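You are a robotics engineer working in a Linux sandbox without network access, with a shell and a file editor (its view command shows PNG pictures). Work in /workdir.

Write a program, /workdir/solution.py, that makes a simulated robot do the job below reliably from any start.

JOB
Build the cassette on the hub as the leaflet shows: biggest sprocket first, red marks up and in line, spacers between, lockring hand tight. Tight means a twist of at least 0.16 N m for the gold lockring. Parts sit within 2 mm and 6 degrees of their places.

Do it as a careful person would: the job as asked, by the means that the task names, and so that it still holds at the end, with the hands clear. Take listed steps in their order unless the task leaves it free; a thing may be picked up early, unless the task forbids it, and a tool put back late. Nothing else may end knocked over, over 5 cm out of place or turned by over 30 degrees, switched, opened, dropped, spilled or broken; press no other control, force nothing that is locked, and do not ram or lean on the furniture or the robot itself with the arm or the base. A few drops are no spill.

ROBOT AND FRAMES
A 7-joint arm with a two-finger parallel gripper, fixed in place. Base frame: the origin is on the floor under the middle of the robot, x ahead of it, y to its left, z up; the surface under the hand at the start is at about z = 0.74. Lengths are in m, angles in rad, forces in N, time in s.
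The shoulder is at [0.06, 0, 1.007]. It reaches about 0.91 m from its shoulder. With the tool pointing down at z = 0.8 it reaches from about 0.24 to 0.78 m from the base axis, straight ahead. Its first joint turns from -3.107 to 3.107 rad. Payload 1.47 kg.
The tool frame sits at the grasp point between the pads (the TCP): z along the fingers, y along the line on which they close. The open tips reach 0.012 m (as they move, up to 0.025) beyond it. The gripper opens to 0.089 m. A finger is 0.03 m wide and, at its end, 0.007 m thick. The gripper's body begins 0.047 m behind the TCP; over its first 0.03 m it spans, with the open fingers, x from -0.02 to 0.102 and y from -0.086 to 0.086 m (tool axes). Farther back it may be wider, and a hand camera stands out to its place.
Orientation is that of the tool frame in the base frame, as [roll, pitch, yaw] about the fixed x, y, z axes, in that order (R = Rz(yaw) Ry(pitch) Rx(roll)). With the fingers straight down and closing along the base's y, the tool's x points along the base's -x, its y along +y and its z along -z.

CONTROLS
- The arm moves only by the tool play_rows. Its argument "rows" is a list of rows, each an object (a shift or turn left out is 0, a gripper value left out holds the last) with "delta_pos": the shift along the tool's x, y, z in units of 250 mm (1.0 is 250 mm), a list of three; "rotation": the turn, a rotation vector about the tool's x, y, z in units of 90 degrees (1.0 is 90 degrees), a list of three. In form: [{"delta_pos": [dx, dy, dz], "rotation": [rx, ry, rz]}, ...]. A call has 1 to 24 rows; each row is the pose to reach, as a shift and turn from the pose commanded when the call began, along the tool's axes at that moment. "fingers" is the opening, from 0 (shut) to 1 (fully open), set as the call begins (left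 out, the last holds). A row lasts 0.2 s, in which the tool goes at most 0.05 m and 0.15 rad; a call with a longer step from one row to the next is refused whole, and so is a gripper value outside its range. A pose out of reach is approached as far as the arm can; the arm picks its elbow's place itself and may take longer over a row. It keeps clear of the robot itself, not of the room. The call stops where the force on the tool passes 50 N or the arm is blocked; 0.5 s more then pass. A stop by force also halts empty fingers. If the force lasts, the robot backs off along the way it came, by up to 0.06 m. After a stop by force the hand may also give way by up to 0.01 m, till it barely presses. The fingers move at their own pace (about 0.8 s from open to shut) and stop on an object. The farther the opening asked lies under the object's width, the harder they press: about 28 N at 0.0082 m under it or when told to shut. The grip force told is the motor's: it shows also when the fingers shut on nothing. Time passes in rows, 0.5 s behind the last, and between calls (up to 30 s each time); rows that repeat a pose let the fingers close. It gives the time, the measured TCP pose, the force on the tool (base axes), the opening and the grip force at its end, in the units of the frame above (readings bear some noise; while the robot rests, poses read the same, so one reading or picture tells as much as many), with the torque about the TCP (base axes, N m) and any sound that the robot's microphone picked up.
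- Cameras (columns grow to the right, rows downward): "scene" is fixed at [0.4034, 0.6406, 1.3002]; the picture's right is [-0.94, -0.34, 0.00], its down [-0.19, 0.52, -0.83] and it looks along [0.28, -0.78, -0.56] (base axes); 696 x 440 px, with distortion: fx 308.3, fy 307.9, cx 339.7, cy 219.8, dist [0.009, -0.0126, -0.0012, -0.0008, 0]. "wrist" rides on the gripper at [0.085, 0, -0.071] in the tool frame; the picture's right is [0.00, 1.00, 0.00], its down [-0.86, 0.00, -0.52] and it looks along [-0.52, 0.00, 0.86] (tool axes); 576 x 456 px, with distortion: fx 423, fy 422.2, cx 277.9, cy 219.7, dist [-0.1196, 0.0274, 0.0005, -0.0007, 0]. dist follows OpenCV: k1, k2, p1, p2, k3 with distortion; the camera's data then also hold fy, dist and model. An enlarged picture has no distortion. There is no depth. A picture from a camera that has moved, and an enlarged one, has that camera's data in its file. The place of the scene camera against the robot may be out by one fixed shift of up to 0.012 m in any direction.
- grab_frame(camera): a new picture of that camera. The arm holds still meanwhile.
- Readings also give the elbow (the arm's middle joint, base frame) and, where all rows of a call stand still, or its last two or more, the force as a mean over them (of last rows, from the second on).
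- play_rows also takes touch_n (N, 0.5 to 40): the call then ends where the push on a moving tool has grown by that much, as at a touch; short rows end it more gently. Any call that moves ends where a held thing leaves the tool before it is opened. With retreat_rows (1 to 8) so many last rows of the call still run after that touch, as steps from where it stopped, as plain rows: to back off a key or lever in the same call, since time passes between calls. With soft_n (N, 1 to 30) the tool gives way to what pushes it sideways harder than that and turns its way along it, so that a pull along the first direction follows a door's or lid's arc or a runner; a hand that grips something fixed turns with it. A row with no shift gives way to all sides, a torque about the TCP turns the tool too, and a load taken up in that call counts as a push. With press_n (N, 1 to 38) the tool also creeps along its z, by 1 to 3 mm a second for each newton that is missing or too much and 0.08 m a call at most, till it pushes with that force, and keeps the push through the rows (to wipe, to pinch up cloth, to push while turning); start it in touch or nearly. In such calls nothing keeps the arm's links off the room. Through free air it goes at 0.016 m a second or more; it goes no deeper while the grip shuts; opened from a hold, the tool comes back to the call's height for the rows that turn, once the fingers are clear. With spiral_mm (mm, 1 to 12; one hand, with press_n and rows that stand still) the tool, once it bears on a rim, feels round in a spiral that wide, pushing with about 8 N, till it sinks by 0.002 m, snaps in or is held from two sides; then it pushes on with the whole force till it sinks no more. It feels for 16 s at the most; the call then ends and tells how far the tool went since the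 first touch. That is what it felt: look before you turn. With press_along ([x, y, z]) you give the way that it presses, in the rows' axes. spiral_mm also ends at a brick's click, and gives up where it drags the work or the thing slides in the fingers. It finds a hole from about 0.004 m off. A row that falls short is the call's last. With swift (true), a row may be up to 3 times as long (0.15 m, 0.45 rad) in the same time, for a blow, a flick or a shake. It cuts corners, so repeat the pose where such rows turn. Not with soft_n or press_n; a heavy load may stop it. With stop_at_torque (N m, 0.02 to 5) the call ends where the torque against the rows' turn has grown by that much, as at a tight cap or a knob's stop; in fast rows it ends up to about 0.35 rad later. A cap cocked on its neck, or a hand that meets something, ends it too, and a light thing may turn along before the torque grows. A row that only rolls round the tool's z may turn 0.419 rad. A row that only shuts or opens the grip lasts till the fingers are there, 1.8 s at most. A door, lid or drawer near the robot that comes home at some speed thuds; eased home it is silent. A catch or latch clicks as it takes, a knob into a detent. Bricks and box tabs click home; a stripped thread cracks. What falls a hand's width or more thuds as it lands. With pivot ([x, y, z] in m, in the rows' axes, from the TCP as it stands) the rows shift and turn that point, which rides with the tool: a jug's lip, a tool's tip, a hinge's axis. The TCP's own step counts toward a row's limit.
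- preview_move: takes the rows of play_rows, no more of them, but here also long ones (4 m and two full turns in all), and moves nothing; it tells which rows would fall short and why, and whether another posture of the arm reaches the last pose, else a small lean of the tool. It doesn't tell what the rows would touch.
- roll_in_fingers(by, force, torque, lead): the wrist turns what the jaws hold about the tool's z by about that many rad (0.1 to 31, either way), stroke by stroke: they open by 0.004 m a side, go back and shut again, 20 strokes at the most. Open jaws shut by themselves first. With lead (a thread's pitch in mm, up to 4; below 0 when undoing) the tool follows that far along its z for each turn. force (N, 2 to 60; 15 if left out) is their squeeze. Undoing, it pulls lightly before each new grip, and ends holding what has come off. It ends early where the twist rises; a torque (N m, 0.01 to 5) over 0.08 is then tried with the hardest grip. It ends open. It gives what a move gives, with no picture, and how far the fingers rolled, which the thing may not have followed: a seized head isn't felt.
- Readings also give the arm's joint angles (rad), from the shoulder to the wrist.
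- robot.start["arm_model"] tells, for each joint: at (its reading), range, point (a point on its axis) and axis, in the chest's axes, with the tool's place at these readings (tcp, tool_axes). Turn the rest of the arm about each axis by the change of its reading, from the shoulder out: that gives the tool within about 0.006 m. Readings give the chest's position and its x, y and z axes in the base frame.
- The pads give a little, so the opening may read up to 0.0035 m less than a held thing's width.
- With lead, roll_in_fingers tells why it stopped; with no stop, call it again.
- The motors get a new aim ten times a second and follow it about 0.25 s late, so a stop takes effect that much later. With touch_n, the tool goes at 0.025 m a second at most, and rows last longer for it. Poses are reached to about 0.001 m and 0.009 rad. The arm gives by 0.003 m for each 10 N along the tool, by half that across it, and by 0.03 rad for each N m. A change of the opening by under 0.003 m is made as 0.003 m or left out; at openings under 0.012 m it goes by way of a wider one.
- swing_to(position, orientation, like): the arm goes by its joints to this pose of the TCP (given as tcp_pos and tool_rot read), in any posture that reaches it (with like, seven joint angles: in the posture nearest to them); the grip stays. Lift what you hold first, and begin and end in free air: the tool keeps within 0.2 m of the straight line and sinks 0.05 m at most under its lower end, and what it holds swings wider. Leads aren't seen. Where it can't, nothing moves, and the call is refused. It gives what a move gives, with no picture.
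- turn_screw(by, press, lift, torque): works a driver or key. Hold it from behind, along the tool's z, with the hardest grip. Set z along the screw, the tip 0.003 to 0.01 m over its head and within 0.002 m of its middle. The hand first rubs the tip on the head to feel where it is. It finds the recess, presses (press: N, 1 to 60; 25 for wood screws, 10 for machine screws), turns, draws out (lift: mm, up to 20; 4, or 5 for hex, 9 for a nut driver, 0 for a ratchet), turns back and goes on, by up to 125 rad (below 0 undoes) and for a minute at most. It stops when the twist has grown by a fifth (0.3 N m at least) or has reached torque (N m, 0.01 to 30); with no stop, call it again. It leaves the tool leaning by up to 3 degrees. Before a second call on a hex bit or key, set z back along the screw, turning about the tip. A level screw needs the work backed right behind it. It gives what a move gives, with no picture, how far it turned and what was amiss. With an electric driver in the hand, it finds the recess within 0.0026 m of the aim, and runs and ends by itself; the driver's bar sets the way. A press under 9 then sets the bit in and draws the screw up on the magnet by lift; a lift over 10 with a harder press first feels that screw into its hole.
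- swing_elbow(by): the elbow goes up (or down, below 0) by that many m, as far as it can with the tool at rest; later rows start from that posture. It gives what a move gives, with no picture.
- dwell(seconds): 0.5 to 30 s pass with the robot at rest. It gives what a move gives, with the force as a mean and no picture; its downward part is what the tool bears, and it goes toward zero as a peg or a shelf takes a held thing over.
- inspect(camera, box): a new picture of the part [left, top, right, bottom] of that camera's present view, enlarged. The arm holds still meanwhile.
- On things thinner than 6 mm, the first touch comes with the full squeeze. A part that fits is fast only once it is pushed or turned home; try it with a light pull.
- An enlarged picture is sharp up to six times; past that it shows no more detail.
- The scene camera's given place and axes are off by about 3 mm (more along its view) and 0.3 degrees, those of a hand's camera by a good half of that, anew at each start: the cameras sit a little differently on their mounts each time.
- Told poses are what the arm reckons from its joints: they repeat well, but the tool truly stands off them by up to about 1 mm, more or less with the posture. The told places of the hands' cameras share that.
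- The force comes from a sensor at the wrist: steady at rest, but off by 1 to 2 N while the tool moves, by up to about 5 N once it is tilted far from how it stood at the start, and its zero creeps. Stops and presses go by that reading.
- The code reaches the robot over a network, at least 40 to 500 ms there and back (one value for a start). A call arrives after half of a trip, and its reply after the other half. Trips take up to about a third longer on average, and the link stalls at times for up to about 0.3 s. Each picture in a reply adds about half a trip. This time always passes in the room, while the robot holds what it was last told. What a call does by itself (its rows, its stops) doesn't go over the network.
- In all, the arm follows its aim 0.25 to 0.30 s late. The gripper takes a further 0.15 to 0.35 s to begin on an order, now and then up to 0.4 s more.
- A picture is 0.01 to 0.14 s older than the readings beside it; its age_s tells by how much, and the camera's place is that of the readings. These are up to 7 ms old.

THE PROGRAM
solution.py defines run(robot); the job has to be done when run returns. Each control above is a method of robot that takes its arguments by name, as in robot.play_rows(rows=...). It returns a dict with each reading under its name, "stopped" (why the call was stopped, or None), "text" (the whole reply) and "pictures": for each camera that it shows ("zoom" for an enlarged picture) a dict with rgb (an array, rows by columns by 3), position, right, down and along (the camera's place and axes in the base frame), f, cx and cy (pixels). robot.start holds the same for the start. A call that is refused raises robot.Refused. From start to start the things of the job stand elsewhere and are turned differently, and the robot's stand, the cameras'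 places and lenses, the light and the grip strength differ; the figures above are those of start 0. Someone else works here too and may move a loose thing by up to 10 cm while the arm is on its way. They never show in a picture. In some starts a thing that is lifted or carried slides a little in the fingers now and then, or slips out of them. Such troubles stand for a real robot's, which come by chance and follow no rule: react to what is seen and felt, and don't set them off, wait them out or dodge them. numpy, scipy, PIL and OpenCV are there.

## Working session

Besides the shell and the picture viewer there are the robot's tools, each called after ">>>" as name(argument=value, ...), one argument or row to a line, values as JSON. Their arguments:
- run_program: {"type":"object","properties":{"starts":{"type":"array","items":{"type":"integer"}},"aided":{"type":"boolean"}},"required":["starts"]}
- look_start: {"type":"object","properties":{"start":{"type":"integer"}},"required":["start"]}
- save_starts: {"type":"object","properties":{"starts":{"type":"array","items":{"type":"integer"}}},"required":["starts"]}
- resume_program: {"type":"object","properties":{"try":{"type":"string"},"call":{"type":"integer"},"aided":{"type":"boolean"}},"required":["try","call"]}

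Start 0 reads:
clock: 0.0
tcp_pos: [0.3561, -0.0564, 1.1223]
tool_rot: [-3.141, 0.003, 3.141]
force: [0.0, 0.0, 0.0]
torque: [0.0, 0.0, 0.0]
gripper_width: 0.0888
grasp_force: 0.0
joint angles: [-1.77, -1.134, 0.696, 2.035, 0.705, 2.018, 2.063]
elbow: [0.142, 0.2371, 1.1671]
chest position: [0.0, -0.0001, 1.0071]
chest axes: [[1.0, -0.0004, 0.0], [0.0004, 1.0, 0.0], [0.0, 0.0, 1.0]]
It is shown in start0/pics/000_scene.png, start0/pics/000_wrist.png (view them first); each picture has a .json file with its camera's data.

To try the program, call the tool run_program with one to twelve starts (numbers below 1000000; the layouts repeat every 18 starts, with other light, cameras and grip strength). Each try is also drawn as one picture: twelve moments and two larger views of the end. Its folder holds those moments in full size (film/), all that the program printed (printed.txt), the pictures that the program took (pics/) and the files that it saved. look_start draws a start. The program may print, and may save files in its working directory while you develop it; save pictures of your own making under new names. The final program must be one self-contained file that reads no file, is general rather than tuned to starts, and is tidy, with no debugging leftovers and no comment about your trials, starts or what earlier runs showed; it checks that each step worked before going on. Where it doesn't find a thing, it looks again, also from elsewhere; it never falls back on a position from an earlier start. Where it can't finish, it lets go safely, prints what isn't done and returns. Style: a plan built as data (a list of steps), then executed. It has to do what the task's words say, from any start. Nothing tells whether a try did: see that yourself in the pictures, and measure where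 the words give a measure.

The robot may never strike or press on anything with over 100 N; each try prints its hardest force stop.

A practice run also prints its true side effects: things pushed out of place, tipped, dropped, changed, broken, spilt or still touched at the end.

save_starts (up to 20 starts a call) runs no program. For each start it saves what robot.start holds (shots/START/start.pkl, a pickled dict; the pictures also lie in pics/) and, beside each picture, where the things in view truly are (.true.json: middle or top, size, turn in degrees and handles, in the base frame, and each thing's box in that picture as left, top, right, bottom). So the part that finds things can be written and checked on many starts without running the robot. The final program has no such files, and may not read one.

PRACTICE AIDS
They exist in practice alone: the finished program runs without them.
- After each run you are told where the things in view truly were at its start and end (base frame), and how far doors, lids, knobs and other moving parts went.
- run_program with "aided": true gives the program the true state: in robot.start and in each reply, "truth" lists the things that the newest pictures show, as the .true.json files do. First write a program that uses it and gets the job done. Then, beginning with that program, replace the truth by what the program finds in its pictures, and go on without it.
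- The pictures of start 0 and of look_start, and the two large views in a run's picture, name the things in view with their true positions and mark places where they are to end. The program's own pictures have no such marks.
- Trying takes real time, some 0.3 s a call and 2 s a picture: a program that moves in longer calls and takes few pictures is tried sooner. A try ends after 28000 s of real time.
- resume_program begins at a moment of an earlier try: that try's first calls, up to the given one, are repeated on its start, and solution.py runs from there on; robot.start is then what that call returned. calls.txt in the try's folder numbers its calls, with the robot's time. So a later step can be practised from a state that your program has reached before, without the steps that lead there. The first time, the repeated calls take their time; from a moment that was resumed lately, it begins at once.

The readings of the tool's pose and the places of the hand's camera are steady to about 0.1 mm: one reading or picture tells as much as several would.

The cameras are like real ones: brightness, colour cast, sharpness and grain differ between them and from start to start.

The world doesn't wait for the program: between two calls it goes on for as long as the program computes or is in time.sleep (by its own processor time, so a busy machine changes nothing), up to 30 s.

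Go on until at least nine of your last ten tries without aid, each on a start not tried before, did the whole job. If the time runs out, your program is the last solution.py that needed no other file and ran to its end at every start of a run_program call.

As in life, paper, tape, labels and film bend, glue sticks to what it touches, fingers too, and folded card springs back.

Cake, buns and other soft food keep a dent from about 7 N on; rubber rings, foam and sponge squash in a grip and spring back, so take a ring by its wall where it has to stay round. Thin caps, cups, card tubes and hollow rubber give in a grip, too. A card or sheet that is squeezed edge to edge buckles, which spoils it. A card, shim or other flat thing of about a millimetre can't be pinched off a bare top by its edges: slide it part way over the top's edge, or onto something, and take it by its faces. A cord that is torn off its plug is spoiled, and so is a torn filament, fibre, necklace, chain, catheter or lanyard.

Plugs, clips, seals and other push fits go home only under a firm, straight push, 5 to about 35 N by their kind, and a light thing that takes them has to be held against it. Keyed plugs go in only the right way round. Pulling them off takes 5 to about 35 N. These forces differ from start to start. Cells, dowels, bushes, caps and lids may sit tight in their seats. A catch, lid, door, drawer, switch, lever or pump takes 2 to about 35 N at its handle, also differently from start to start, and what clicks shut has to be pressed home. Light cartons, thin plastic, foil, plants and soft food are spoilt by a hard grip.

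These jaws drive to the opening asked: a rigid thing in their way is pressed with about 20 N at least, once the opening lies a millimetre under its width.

```bash
cd /workdir; ls -laR . | head -50; cat start0/pics/*.json; nproc; free -g; python3 -c "import cv2, scipy, numpy; print(cv2.__version__, scipy.__version__, numpy.__version__)"
```

```text
.:
total 16
drwxr-xr-x  4 agent agent 4096 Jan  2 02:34 .
drwxr-xr-x 22 root  root  4096 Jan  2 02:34 ..
drwxr-xr-x  2 agent agent 4096 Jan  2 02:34 pics
drwxr-xr-x  3 agent agent 4096 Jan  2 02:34 start0

./pics:
total 8
drwxr-xr-x 2 agent agent 4096 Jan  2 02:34 .
drwxr-xr-x 4 agent agent 4096 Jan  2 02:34 ..

./start0:
total 12
drwxr-xr-x 3 agent agent 4096 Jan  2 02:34 .
drwxr-xr-x 4 agent agent 4096 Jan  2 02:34 ..
drwxr-xr-x 2 agent agent 4096 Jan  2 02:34 pics

./start0/pics:
total 856
drwxr-xr-x 2 agent agent   4096 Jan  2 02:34 .
drwxr-xr-x 3 agent agent   4096 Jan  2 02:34 ..
-rw-r--r-- 1 agent agent    277 Jan  1  1970 000_scene.json
-rw-r--r-- 1 agent agent 496229 Jan  1  1970 000_scene.png
-rw-r--r-- 1 agent agent    273 Jan  1  1970 000_wrist.json
-rw-r--r-- 1 agent agent 358493 Jan  1  1970 000_wrist.png
{"position": [0.4034, 0.6406, 1.3002], "right": [-0.9396, -0.3423, 0.0], "down": [-0.1911, 0.5246, -0.8296], "along": [0.284, -0.7795, -0.5583], "f": 308.3, "cx": 339.7, "cy": 219.8, "fy": 307.9, "dist": [0.009, -0.0126, -0.0012, -0.0008, 0], "model": "radial", "age_s": 0.076}{"position": [0.2711, -0.0561, 1.1926], "right": [0.0001, 1.0, -0.0006], "down": [0.8548, 0.0003, 0.519], "along": [0.519, -0.0005, -0.8548], "f": 423.0, "cx": 277.9, "cy": 219.7, "fy": 422.2, "dist": [-0.1196, 0.0274, 0.0005, -0.0007, 0], "model": "radial", "age_s": 0.05}2
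               total        used        free      shared  buff/cache   available
Mem:               3           0           3           0           0           3
Swap:              0           0           0
4.12.0 1.16.1 2.3.5
```

View /workdir/start0/pics/000_scene.png

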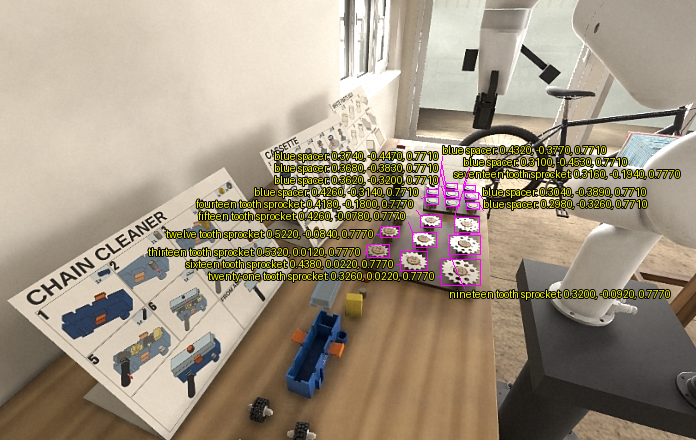

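View /workdir/start0/pics/000_wrist.png

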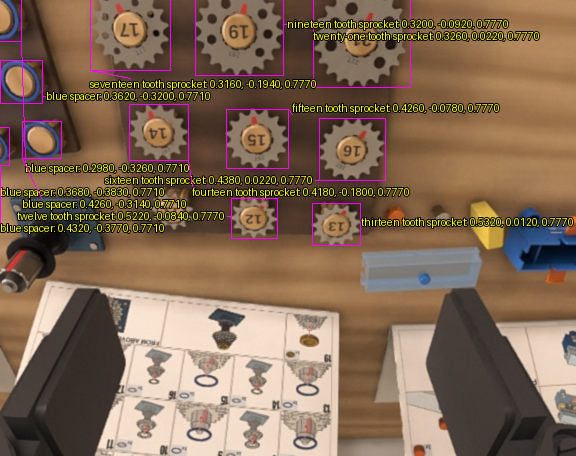

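>>> save_starts(
  starts=[0,1,2,3,4,5,6,7,8,9,10,11,12,13,14,15,16,17],
)

```text
shots/0: start.pkl, pics/000_scene.true.json, pics/000_wrist.true.json
shots/1: start.pkl, pics/000_scene.true.json, pics/000_wrist.true.json
shots/2: start.pkl, pics/000_scene.true.json, pics/000_wrist.true.json
shots/3: start.pkl, pics/000_scene.true.json, pics/000_wrist.true.json
shots/4: start.pkl, pics/000_scene.true.json, pics/000_wrist.true.json
shots/5: start.pkl, pics/000_scene.true.json, pics/000_wrist.true.json
shots/6: start.pkl, pics/000_scene.true.json, pics/000_wrist.true.json
shots/7: start.pkl, pics/000_scene.true.json, pics/000_wrist.true.json
shots/8: start.pkl, pics/000_scene.true.json, pics/000_wrist.true.json
shots/9: start.pkl, pics/000_scene.true.json, pics/000_wrist.true.json
shots/10: start.pkl, pics/000_scene.true.json, pics/000_wrist.true.json
shots/11: start.pkl, pics/000_scene.true.json, pics/000_wrist.true.json
shots/12: start.pkl, pics/000_scene.true.json, pics/000_wrist.true.json
shots/13: start.pkl, pics/000_scene.true.json, pics/000_wrist.true.json
shots/14: start.pkl, pics/000_scene.true.json, pics/000_wrist.true.json
shots/15: start.pkl, pics/000_scene.true.json, pics/000_wrist.true.json
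shots/16: start.pkl, pics/000_scene.true.json, pics/000_wrist.true.json
shots/17: start.pkl, pics/000_scene.true.json, pics/000_wrist.true.json
```

>>> look_start(
  start=1,
)

```text
clock: 0.0
tcp_pos: [0.2083, 0.3368, 1.1474]
tool_rot: [3.142, 0.0, -3.141]
force: [0.0, 0.0, 0.0]
torque: [0.0, 0.0, 0.0]
gripper_width: 0.0888
grasp_force: 0.0
joint angles: [1.131, -0.335, 0.019, 1.859, 0.007, 1.618, -1.993]
elbow: [0.039, -0.0421, 1.301]
chest position: [-0.0001, 0.0, 1.0072]
chest axes: [[1.0, 0.0002, 0.0], [-0.0002, 1.0, 0.0], [0.0, 0.0, 1.0]]
pictures: runs/002_start1/pics/000_scene.png, runs/002_start1/pics/000_wrist.png
```

```bash
cd /workdir; cat shots/0/pics/000_scene.true.json; echo; cat shots/0/pics/000_wrist.true.json; echo; python3 -c "
import pickle
d=pickle.load(open('shots/0/start.pkl','rb'))
for k,v in d.items():
    if k=='pictures':
        for c,p in v.items(): print(c,{a:(b if a!='rgb' else b.shape) for a,b in p.items()})
    else: print(k,v)
"; ls shots/0/pics
```

```text
{"time_s": 0.0, "things": [{"name": "twenty-one tooth sprocket", "centre": [0.326, 0.022, 0.777], "size": [0.087, 0.087, 0.002], "yaw": -108.0, "tilt": 0, "foot_top_z": [0.776, 0.778], "box": [441, 259, 480, 285]}, {"name": "blue spacer", "centre": [0.298, -0.326, 0.771], "size": [0.041, 0.041, 0.003], "yaw": -85.0, "tilt": 0, "foot_top_z": [0.77, 0.773], "box": [466, 202, 479, 209]}, {"name": "nineteen tooth sprocket", "centre": [0.32, -0.092, 0.777], "size": [0.079, 0.079, 0.002], "yaw": -105.0, "tilt": 0, "foot_top_z": [0.776, 0.778], "box": [449, 235, 480, 254]}, {"name": "blue spacer", "centre": [0.304, -0.389, 0.771], "size": [0.041, 0.041, 0.003], "yaw": -85.0, "tilt": 0, "foot_top_z": [0.77, 0.773], "box": [464, 192, 478, 199]}, {"name": "seventeen tooth sprocket", "centre":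 [0.316, -0.194, 0.777], "size": [0.071, 0.071, 0.002], "yaw": -69.0, "tilt": 0, "foot_top_z": [0.776, 0.778], "box": [454, 217, 479, 232]}, {"name": "blue spacer", "centre": [0.31, -0.453, 0.771], "size": [0.041, 0.041, 0.003], "yaw": -85.0, "tilt": 0, "foot_top_z": [0.77, 0.773], "box": [463, 185, 475, 191]}, {"name": "sixteen tooth sprocket", "centre": [0.438, 0.022, 0.777], "size": [0.067, 0.067, 0.002], "yaw": -120.0, "tilt": 0, "foot_top_z": [0.776, 0.778], "box": [400, 251, 427, 270]}, {"name": "blue spacer", "centre": [0.362, -0.32, 0.771], "size": [0.041, 0.041, 0.003], "yaw": -85.0, "tilt": 0, "foot_top_z": [0.77, 0.773], "box": [445, 199, 459, 206]}, {"name": "fifteen tooth sprocket", "centre": [0.426, -0.078, 0.777], "size": [0.063, 0.063, 0.002], "yaw": -84.0, "tilt": 0, "foot_top_z": [0.776, 0.778], "box": [412, 232, 436, 247]}, {"name": "blue spacer", "centre": [0.368, -0.383, 0.771], "size": [0.041, 0.041, 0.003], "yaw": -85.0, "tilt": 0, "foot_top_z": [0.77, 0.773], "box": [445, 191, 458, 197]}, {"name": "fourteen tooth sprocket", "centre": [0.418, -0.18, 0.777], "size": [0.059, 0.059, 0.002], "yaw": -75.0, "tilt": 0, "foot_top_z": [0.776, 0.778], "box": [420, 215, 441, 227]}, {"name": "blue spacer", "centre": [0.374, -0.447, 0.771], "size": [0.041, 0.041, 0.003], "yaw": -85.0, "tilt": 0, "foot_top_z": [0.77, 0.773], "box": [445, 183, 457, 189]}, {"name": "thirteen tooth sprocket", "centre": [0.532, 0.012, 0.777], "size": [0.055, 0.055, 0.002], "yaw": -113.0, "tilt": 0, "foot_top_z": [0.776, 0.778], "box": [367, 244, 389, 257]}, {"name": "blue spacer", "centre": [0.426, -0.314, 0.771], "size": [0.041, 0.041, 0.003], "yaw": -85.0, "tilt": 0, "foot_top_z": [0.77, 0.773], "box": [425, 197, 438, 204]}, {"name": "twelve tooth sprocket", "centre": [0.522, -0.084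, 0.777], "size": [0.051, 0.051, 0.002], "yaw": -122.0, "tilt": 0, "foot_top_z": [0.776, 0.778], "box": [380, 226, 399, 237]}, {"name": "blue spacer", "centre": [0.432, -0.377, 0.771], "size": [0.041, 0.041, 0.003], "yaw": -85.0, "tilt": 0, "foot_top_z": [0.77, 0.773], "box": [426, 189, 438, 195]}]}
{"time_s": 0.0, "things": [{"name": "twenty-one tooth sprocket", "centre": [0.326, 0.022, 0.777], "size": [0.087, 0.087, 0.002], "yaw": -108.0, "tilt": 0, "foot_top_z": [0.776, 0.778], "box": [313, -13, 410, 87]}, {"name": "blue spacer", "centre": [0.298, -0.326, 0.771], "size": [0.041, 0.041, 0.003], "yaw": -85.0, "tilt": 0, "foot_top_z": [0.77, 0.773], "box": [-25, -9, 21, 41]}, {"name": "nineteen tooth sprocket", "centre": [0.32, -0.092, 0.777], "size": [0.079, 0.079, 0.002], "yaw": -105.0, "tilt": 0, "foot_top_z": [0.776, 0.778], "box": [195, -16, 283, 75]}, {"name": "blue spacer", "centre": [0.304, -0.389, 0.771], "size": [0.041, 0.041, 0.003], "yaw": -85.0, "tilt": 0, "foot_top_z": [0.77, 0.773]}, {"name": "seventeen tooth sprocket", "centre": [0.316, -0.194, 0.777], "size": [0.071, 0.071, 0.002], "yaw": -69.0, "tilt": 0, "foot_top_z": [0.776, 0.778], "box": [90, -14, 170, 70]}, {"name": "blue spacer", "centre": [0.31, -0.453, 0.771], "size": [0.041, 0.041, 0.003], "yaw": -85.0, "tilt": 0, "foot_top_z": [0.77, 0.773]}, {"name": "sixteen tooth sprocket", "centre": [0.438, 0.022, 0.777], "size": [0.067, 0.067, 0.002], "yaw": -120.0, "tilt": 0, "foot_top_z": [0.776, 0.778], "box": [319, 118, 385, 180]}, {"name": "blue spacer", "centre": [0.362, -0.32, 0.771], "size": [0.041, 0.041, 0.003], "yaw": -85.0, "tilt": 0, "foot_top_z": [0.77, 0.773], "box": [0, 60, 42, 103]}, {"name": "fifteen tooth sprocket", "centre": [0.426, -0.078, 0.777], "size": [0.063, 0.063, 0.002], "yaw":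 -84.0, "tilt": 0, "foot_top_z": [0.776, 0.778], "box": [226, 109, 288, 168]}, {"name": "blue spacer", "centre": [0.368, -0.383, 0.771], "size": [0.041, 0.041, 0.003], "yaw": -85.0, "tilt": 0, "foot_top_z": [0.77, 0.773], "box": [-31, 72, -13, 110]}, {"name": "fourteen tooth sprocket", "centre": [0.418, -0.18, 0.777], "size": [0.059, 0.059, 0.002], "yaw": -75.0, "tilt": 0, "foot_top_z": [0.776, 0.778], "box": [129, 104, 188, 160]}, {"name": "blue spacer", "centre": [0.374, -0.447, 0.771], "size": [0.041, 0.041, 0.003], "yaw": -85.0, "tilt": 0, "foot_top_z": [0.77, 0.773]}, {"name": "thirteen tooth sprocket", "centre": [0.532, 0.012, 0.777], "size": [0.055, 0.055, 0.002], "yaw": -113.0, "tilt": 0, "foot_top_z": [0.776, 0.778], "box": [312, 203, 360, 245]}, {"name": "blue spacer", "centre": [0.426, -0.314, 0.771], "size": [0.041, 0.041, 0.003], "yaw": -85.0, "tilt": 0, "foot_top_z": [0.77, 0.773], "box": [22, 121, 61, 158]}, {"name": "twelve tooth sprocket", "centre": [0.522, -0.084, 0.777], "size": [0.051, 0.051, 0.002], "yaw": -122.0, "tilt": 0, "foot_top_z": [0.776, 0.778], "box": [231, 198, 277, 238]}, {"name": "blue spacer", "centre": [0.432, -0.377, 0.771], "size": [0.041, 0.041, 0.003], "yaw": -85.0, "tilt": 0, "foot_top_z": [0.77, 0.773], "box": [-29, 127, 9, 165]}]}
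stopped None
text clock: 0.0
tcp_pos: [0.3561, -0.0564, 1.1223]
tool_rot: [-3.141, 0.003, 3.141]
force: [0.0, 0.0, 0.0]
torque: [0.0, 0.0, 0.0]
gripper_width: 0.0888
grasp_force: 0.0
joint angles: [-1.77, -1.134, 0.696, 2.035, 0.705, 2.018, 2.063]
elbow: [0.142, 0.2371, 1.1671]
chest position: [0.0, -0.0001, 1.0071]
chest axes: [[1.0, -0.0004, 0.0], [0.0004, 1.0, 0.0], [0.0, 0.0, 1.0]]
clock 0.0
tcp_pos [0.3561, -0.0564, 1.1223]
tool_rot [-3.141, 0.003, 3.141]
force [0.0, 0.0, 0.0]
torque [0.0, 0.0, 0.0]
gripper_width 0.0888
grasp_force 0.0
joint angles [-1.77, -1.134, 0.696, 2.035, 0.705, 2.018, 2.063]
elbow [0.142, 0.2371, 1.1671]
chest position [0.0, -0.0001, 1.0071]
chest axes [[1.0, -0.0004, 0.0], [0.0004, 1.0, 0.0], [0.0, 0.0, 1.0]]
scene {'position': array([0.4034, 0.6406, 1.3002]), 'right': array([-0.9396, -0.3423,  0.    ]), 'down': array([-0.1911,  0.5246, -0.8296]), 'along': array([ 0.284 , -0.7795, -0.5583]), 'f': 308.3, 'cx': 339.7, 'cy': 219.8, 'fy': 307.9, 'dist': array([ 0.009 , -0.0126, -0.0012, -0.0008,  0.    ]), 'model': 'radial', 'age_s': 0.076, 'rgb': (440, 696, 3)}
wrist {'position': array([ 0.2711, -0.0561,  1.1926]), 'right': array([ 1.e-04,  1.e+00, -6.e-04]), 'down': array([8.548e-01, 3.000e-04, 5.190e-01]), 'along': array([ 5.190e-01, -5.000e-04, -8.548e-01]), 'f': 423.0, 'cx': 277.9, 'cy': 219.7, 'fy': 422.2, 'dist': array([-0.1196,  0.0274,  0.0005, -0.0007,  0.    ]), 'model': 'radial', 'age_s': 0.05, 'rgb': (456, 576, 3)}
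arm_model {'at': [-1.77029, -1.13481, 0.69604, 2.0347, 0.70441, 2.01673, 2.0628], 'range': [[-3.05433, 3.05433], [-2.02458, 2.05949], [-3.05433, 3.05433], [-0.05236, 3.15905], [-3.05433, 3.05433], [-1.65806, 3.10669], [-3.05433, 3.05433]], 'point': [[0.06, 0.0, 0.0], [0.06, 0.0, 0.0], [0.1126, 0.2603, 0.1237], [0.1423, 0.237, 0.1602], [0.3196, 0.0108, 0.362], [0.3196, 0.0108, 0.362], [0.3558, -0.0562, 0.2652]], 'axis': [[0.0, 0.0, 1.0], [0.9802, -0.1982, 0.0], [0.1797, 0.8885, 0.4222], [0.8058, 0.1133, -0.5812], [0.4242, -0.7952, 0.4332], [0.8816, 0.472, 0.0031], [0.0038, -0.0004, -1.0]], 'slides': [False, False, False, False, False, False, False], 'tcp': [0.3564, -0.0563, 0.1154], 'tool_axes': [[-1.0, 0.0003, -0.0038], [0.0003, 1.0, -0.0004], [0.0038, -0.0004, -1.0]]}
000_scene.json
000_scene.png
000_scene.true.json
000_wrist.json
000_wrist.png
000_wrist.true.json
```

View /workdir/runs/002_start1/pics/000_scene.png

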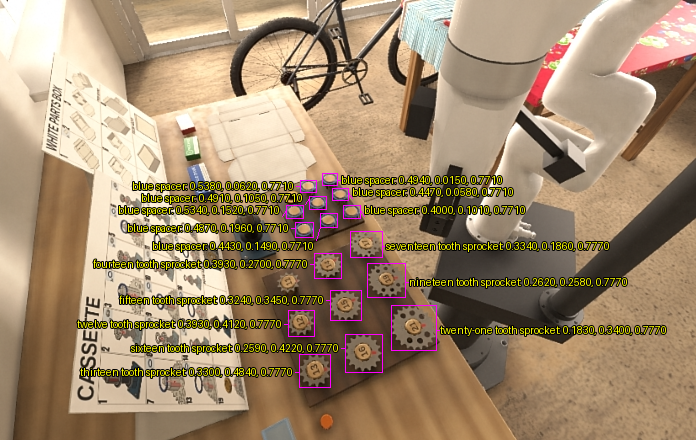

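View /workdir/runs/002_start1/pics/000_wrist.png

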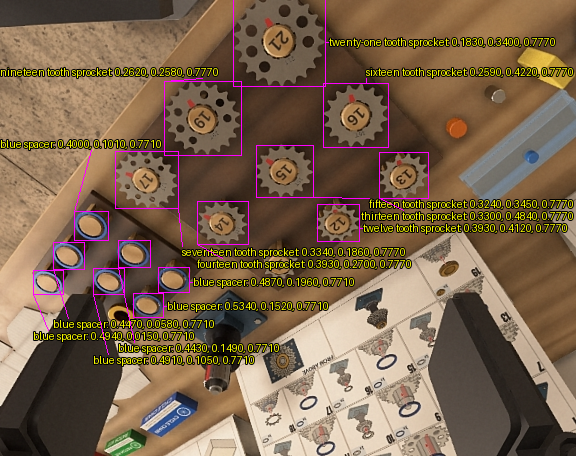

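```bash
cd /workdir; mkdir -p my; python3 -c "
import pickle, numpy as np, cv2
for cam in ['scene','wrist']:
  for g in range(2):
    ims=[]
    for s in range(g*9,g*9+9):
        d=pickle.load(open(f'shots/{s}/start.pkl','rb'))
        im=d['pictures'][cam]['rgb'][:,:,::-1].copy()
        im=cv2.resize(im,(640,440) if cam=='scene' else (576,456))
        cv2.putText(im,str(s),(10,30),0,1,(0,0,255),2)
        ims.append(im)
    cv2.imwrite(f'my/{cam}{g}.png',np.vstack([np.hstack(ims[i*3:i*3+3]) for i in range(3)]))
import json
for s in range(18):
    d=pickle.load(open(f'shots/{s}/start.pkl','rb'))
    t=json.load(open(f'shots/{s}/pics/000_scene.true.json'))['things']
    t2=json.load(open(f'shots/{s}/pics/000_wrist.true.json'))['things']
    print(s,d['tcp_pos'],d['tool_rot'],d['joint angles'],d['chest position'],len(t),len(t2),t[0]['name'],t[0]['centre'],t[0]['yaw'],t[1]['centre'],t[1]['yaw'], d['pictures']['wrist']['f'],d['pictures']['wrist']['rgb'].shape, d['pictures']['scene']['position'])
"
```

```text
0 [0.3561, -0.0564, 1.1223] [-3.141, 0.003, 3.141] [-1.77, -1.134, 0.696, 2.035, 0.705, 2.018, 2.063] [0.0, -0.0001, 1.0071] 16 16 twenty-one tooth sprocket [0.326, 0.022, 0.777] -108.0 [0.298, -0.326, 0.771] -85.0 423.0 (456, 576, 3) [0.4034 0.6406 1.3002]
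1 [0.2083, 0.3368, 1.1474] [3.142, 0.0, -3.141] [1.131, -0.335, 0.019, 1.859, 0.007, 1.618, -1.993] [-0.0001, 0.0, 1.0072] 16 16 twenty-one tooth sprocket [0.183, 0.34, 0.777] -61.0 [0.4, 0.101, 0.771] -43.0 423.0 (456, 576, 3) [0.2227 0.6431 1.4575]
2 [0.3428, 0.1613, 1.1265] [3.141, 0.0, 3.141] [1.112, -0.55, -0.407, 2.037, -0.208, 1.618, -2.391] [-0.0, 0.0, 1.0069] 16 16 twenty-one tooth sprocket [0.26, 0.403, 0.777] -62.0 [0.441, 0.131, 0.771] -43.0 423.0 (456, 576, 3) [ 0.0522 -0.6402  1.4603]
3 [0.4766, 0.2402, 1.1543] [-3.141, 0.0, -3.142] [0.346, 0.061, 0.187, 1.431, -0.01, 1.651, -2.611] [-0.0001, 0.0001, 1.0069] 16 16 twenty-one tooth sprocket [0.366, 0.298, 0.777] -61.0 [0.595, 0.083, 0.771] -44.0 423.0 (456, 576, 3) [0.2285 0.6453 1.2998]
4 [0.4064, 0.0354, 1.1596] [-3.141, 0.0, 3.141] [1.405, -0.705, -0.777, 1.831, -0.489, 1.824, -2.512] [-0.0001, 0.0001, 1.0071] 16 16 twenty-one tooth sprocket [0.256, 0.424, 0.777] -67.0 [0.481, 0.188, 0.771] -45.0 423.0 (456, 576, 3) [0.0587 0.6453 1.3001]
5 [0.3954, 0.3264, 1.1515] [-3.14, 0.005, 3.14] [0.77, 0.007, 0.005, 1.503, -0.005, 1.63, -2.367] [0.0001, -0.0001, 1.0071] 16 16 twenty-one tooth sprocket [0.339, 0.104, 0.777] -107.0 [0.305, -0.201, 0.771] -94.0 423.0 (456, 576, 3) [0.0534 0.4914 1.4593]
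6 [0.1418, 0.4627, 1.1331] [3.142, 0.0, -3.142] [1.393, -0.002, 0.003, 1.566, 0.0, 1.578, -1.745] [0.0001, 0.0, 1.0069] 16 16 twenty-one tooth sprocket [0.281, 0.3, 0.777] -62.0 [0.501, 0.056, 0.771] -38.0 423.0 (456, 576, 3) [0.2249 0.6463 1.4566]
7 [0.4521, -0.1457, 1.1482] [-3.135, 0.002, -3.14] [-0.916, -0.195, 0.485, 1.703, 0.086, 1.607, 2.705] [0.0001, -0.0, 1.007] 16 16 twenty-one tooth sprocket [0.378, 0.313, 0.777] -62.0 [0.584, 0.062, 0.771] -39.0 423.0 (456, 576, 3) [0.4019 0.493  1.4573]
8 [0.3737, 0.1167, 1.0978] [3.141, 0.0, 3.141] [1.208, -0.62, -0.592, 2.105, -0.33, 1.571, -2.433] [-0.0001, -0.0, 1.007] 16 16 twenty-one tooth sprocket [0.308, 0.054, 0.777] -105.0 [0.321, -0.272, 0.771] -88.0 423.0 (456, 576, 3) [ 0.2262 -0.4936  1.2989]
9 [0.3956, -0.0201, 1.0632] [-3.141, 0.0, -3.141] [1.257, -0.923, -0.827, 2.171, -0.632, 1.676, -2.541] [-0.0, -0.0, 1.0069] 16 16 twenty-one tooth sprocket [0.202, 0.349, 0.777] -62.0 [0.406, 0.102, 0.771] -44.0 423.0 (456, 576, 3) [0.0511 0.642  1.458 ]
10 [0.0942, 0.4795, 1.1354] [3.141, 0.0, -3.141] [1.496, 0.04, 0.003, 1.51, 0.0, 1.592, -1.642] [0.0001, 0.0001, 1.0069] 16 16 twenty-one tooth sprocket [0.272, 0.349, 0.777] -62.0 [0.468, 0.096, 0.771] -42.0 423.0 (456, 576, 3) [0.3975 0.6471 1.4555]
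11 [0.433, 0.0429, 1.1444] [-3.141, 0.0, 3.141] [1.443, -0.642, -0.866, 1.819, -0.482, 1.751, -2.546] [-0.0001, 0.0, 1.0067] 16 16 twenty-one tooth sprocket [0.364, 0.379, 0.777] -64.0 [0.574, 0.151, 0.771] -43.0 423.0 (456, 576, 3) [ 0.2283 -0.6435  1.4612]
12 [0.4606, 0.2184, 1.1597] [-3.141, 0.0, 3.142] [0.478, -0.024, 0.021, 1.515, 0.0, 1.653, -2.644] [0.0002, -0.0002, 1.007] 16 16 twenty-one tooth sprocket [0.272, 0.349, 0.777] -62.0 [0.475, 0.107, 0.771] -46.0 423.0 (456, 576, 3) [ 0.2207 -0.4902  1.3   ]
13 [0.4119, 0.2445, 1.0527] [3.14, -0.002, -3.142] [0.716, -0.173, -0.099, 1.979, -0.016, 1.335, -2.52] [-0.0001, -0.0, 1.0071] 16 16 twenty-one tooth sprocket [0.263, 0.416, 0.777] -60.0 [0.488, 0.19, 0.771] -43.0 423.0 (456, 576, 3) [0.0537 0.4933 1.2977]
14 [0.1257, 0.3968, 1.0645] [-3.141, 0.0, -3.142] [1.393, -0.262, 0.012, 2.032, 0.003, 1.37, -1.738] [0.0002, -0.0001, 1.0069] 16 16 twenty-one tooth sprocket [0.366, 0.376, 0.777] -66.0 [0.578, 0.138, 0.771] -43.0 423.0 (456, 576, 3) [0.3963 0.6446 1.2968]
15 [0.1809, 0.3265, 1.0569] [-3.141, 0.0, -3.138] [1.199, -0.447, 0.014, 2.211, 0.005, 1.375, -1.936] [-0.0, 0.0001, 1.007] 16 16 twenty-one tooth sprocket [0.322, 0.392, 0.777] -64.0 [0.527, 0.134, 0.771] -37.0 423.0 (456, 576, 3) [0.3997 0.4956 1.4557]
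16 [0.0678, 0.3736, 1.0622] [3.142, 0.0, 3.141] [1.536, -0.358, 0.012, 2.126, 0.005, 1.375, -1.595] [-0.0, -0.0001, 1.0071] 16 16 twenty-one tooth sprocket [0.272, 0.349, 0.777] -62.0 [0.494, 0.113, 0.771] -43.0 423.0 (456, 576, 3) [ 0.3948 -0.4928  1.4589]
17 [0.3815, 0.2969, 1.1295] [3.142, 0.0, 3.142] [0.754, -0.117, -0.007, 1.703, -0.002, 1.555, -2.395] [-0.0, -0.0002, 1.0071] 16 16 twenty-one tooth sprocket [0.272, 0.419, 0.777] -62.0 [0.477, 0.173, 0.771] -45.0 423.0 (456, 576, 3) [ 0.0474 -0.4898  1.461 ]
```

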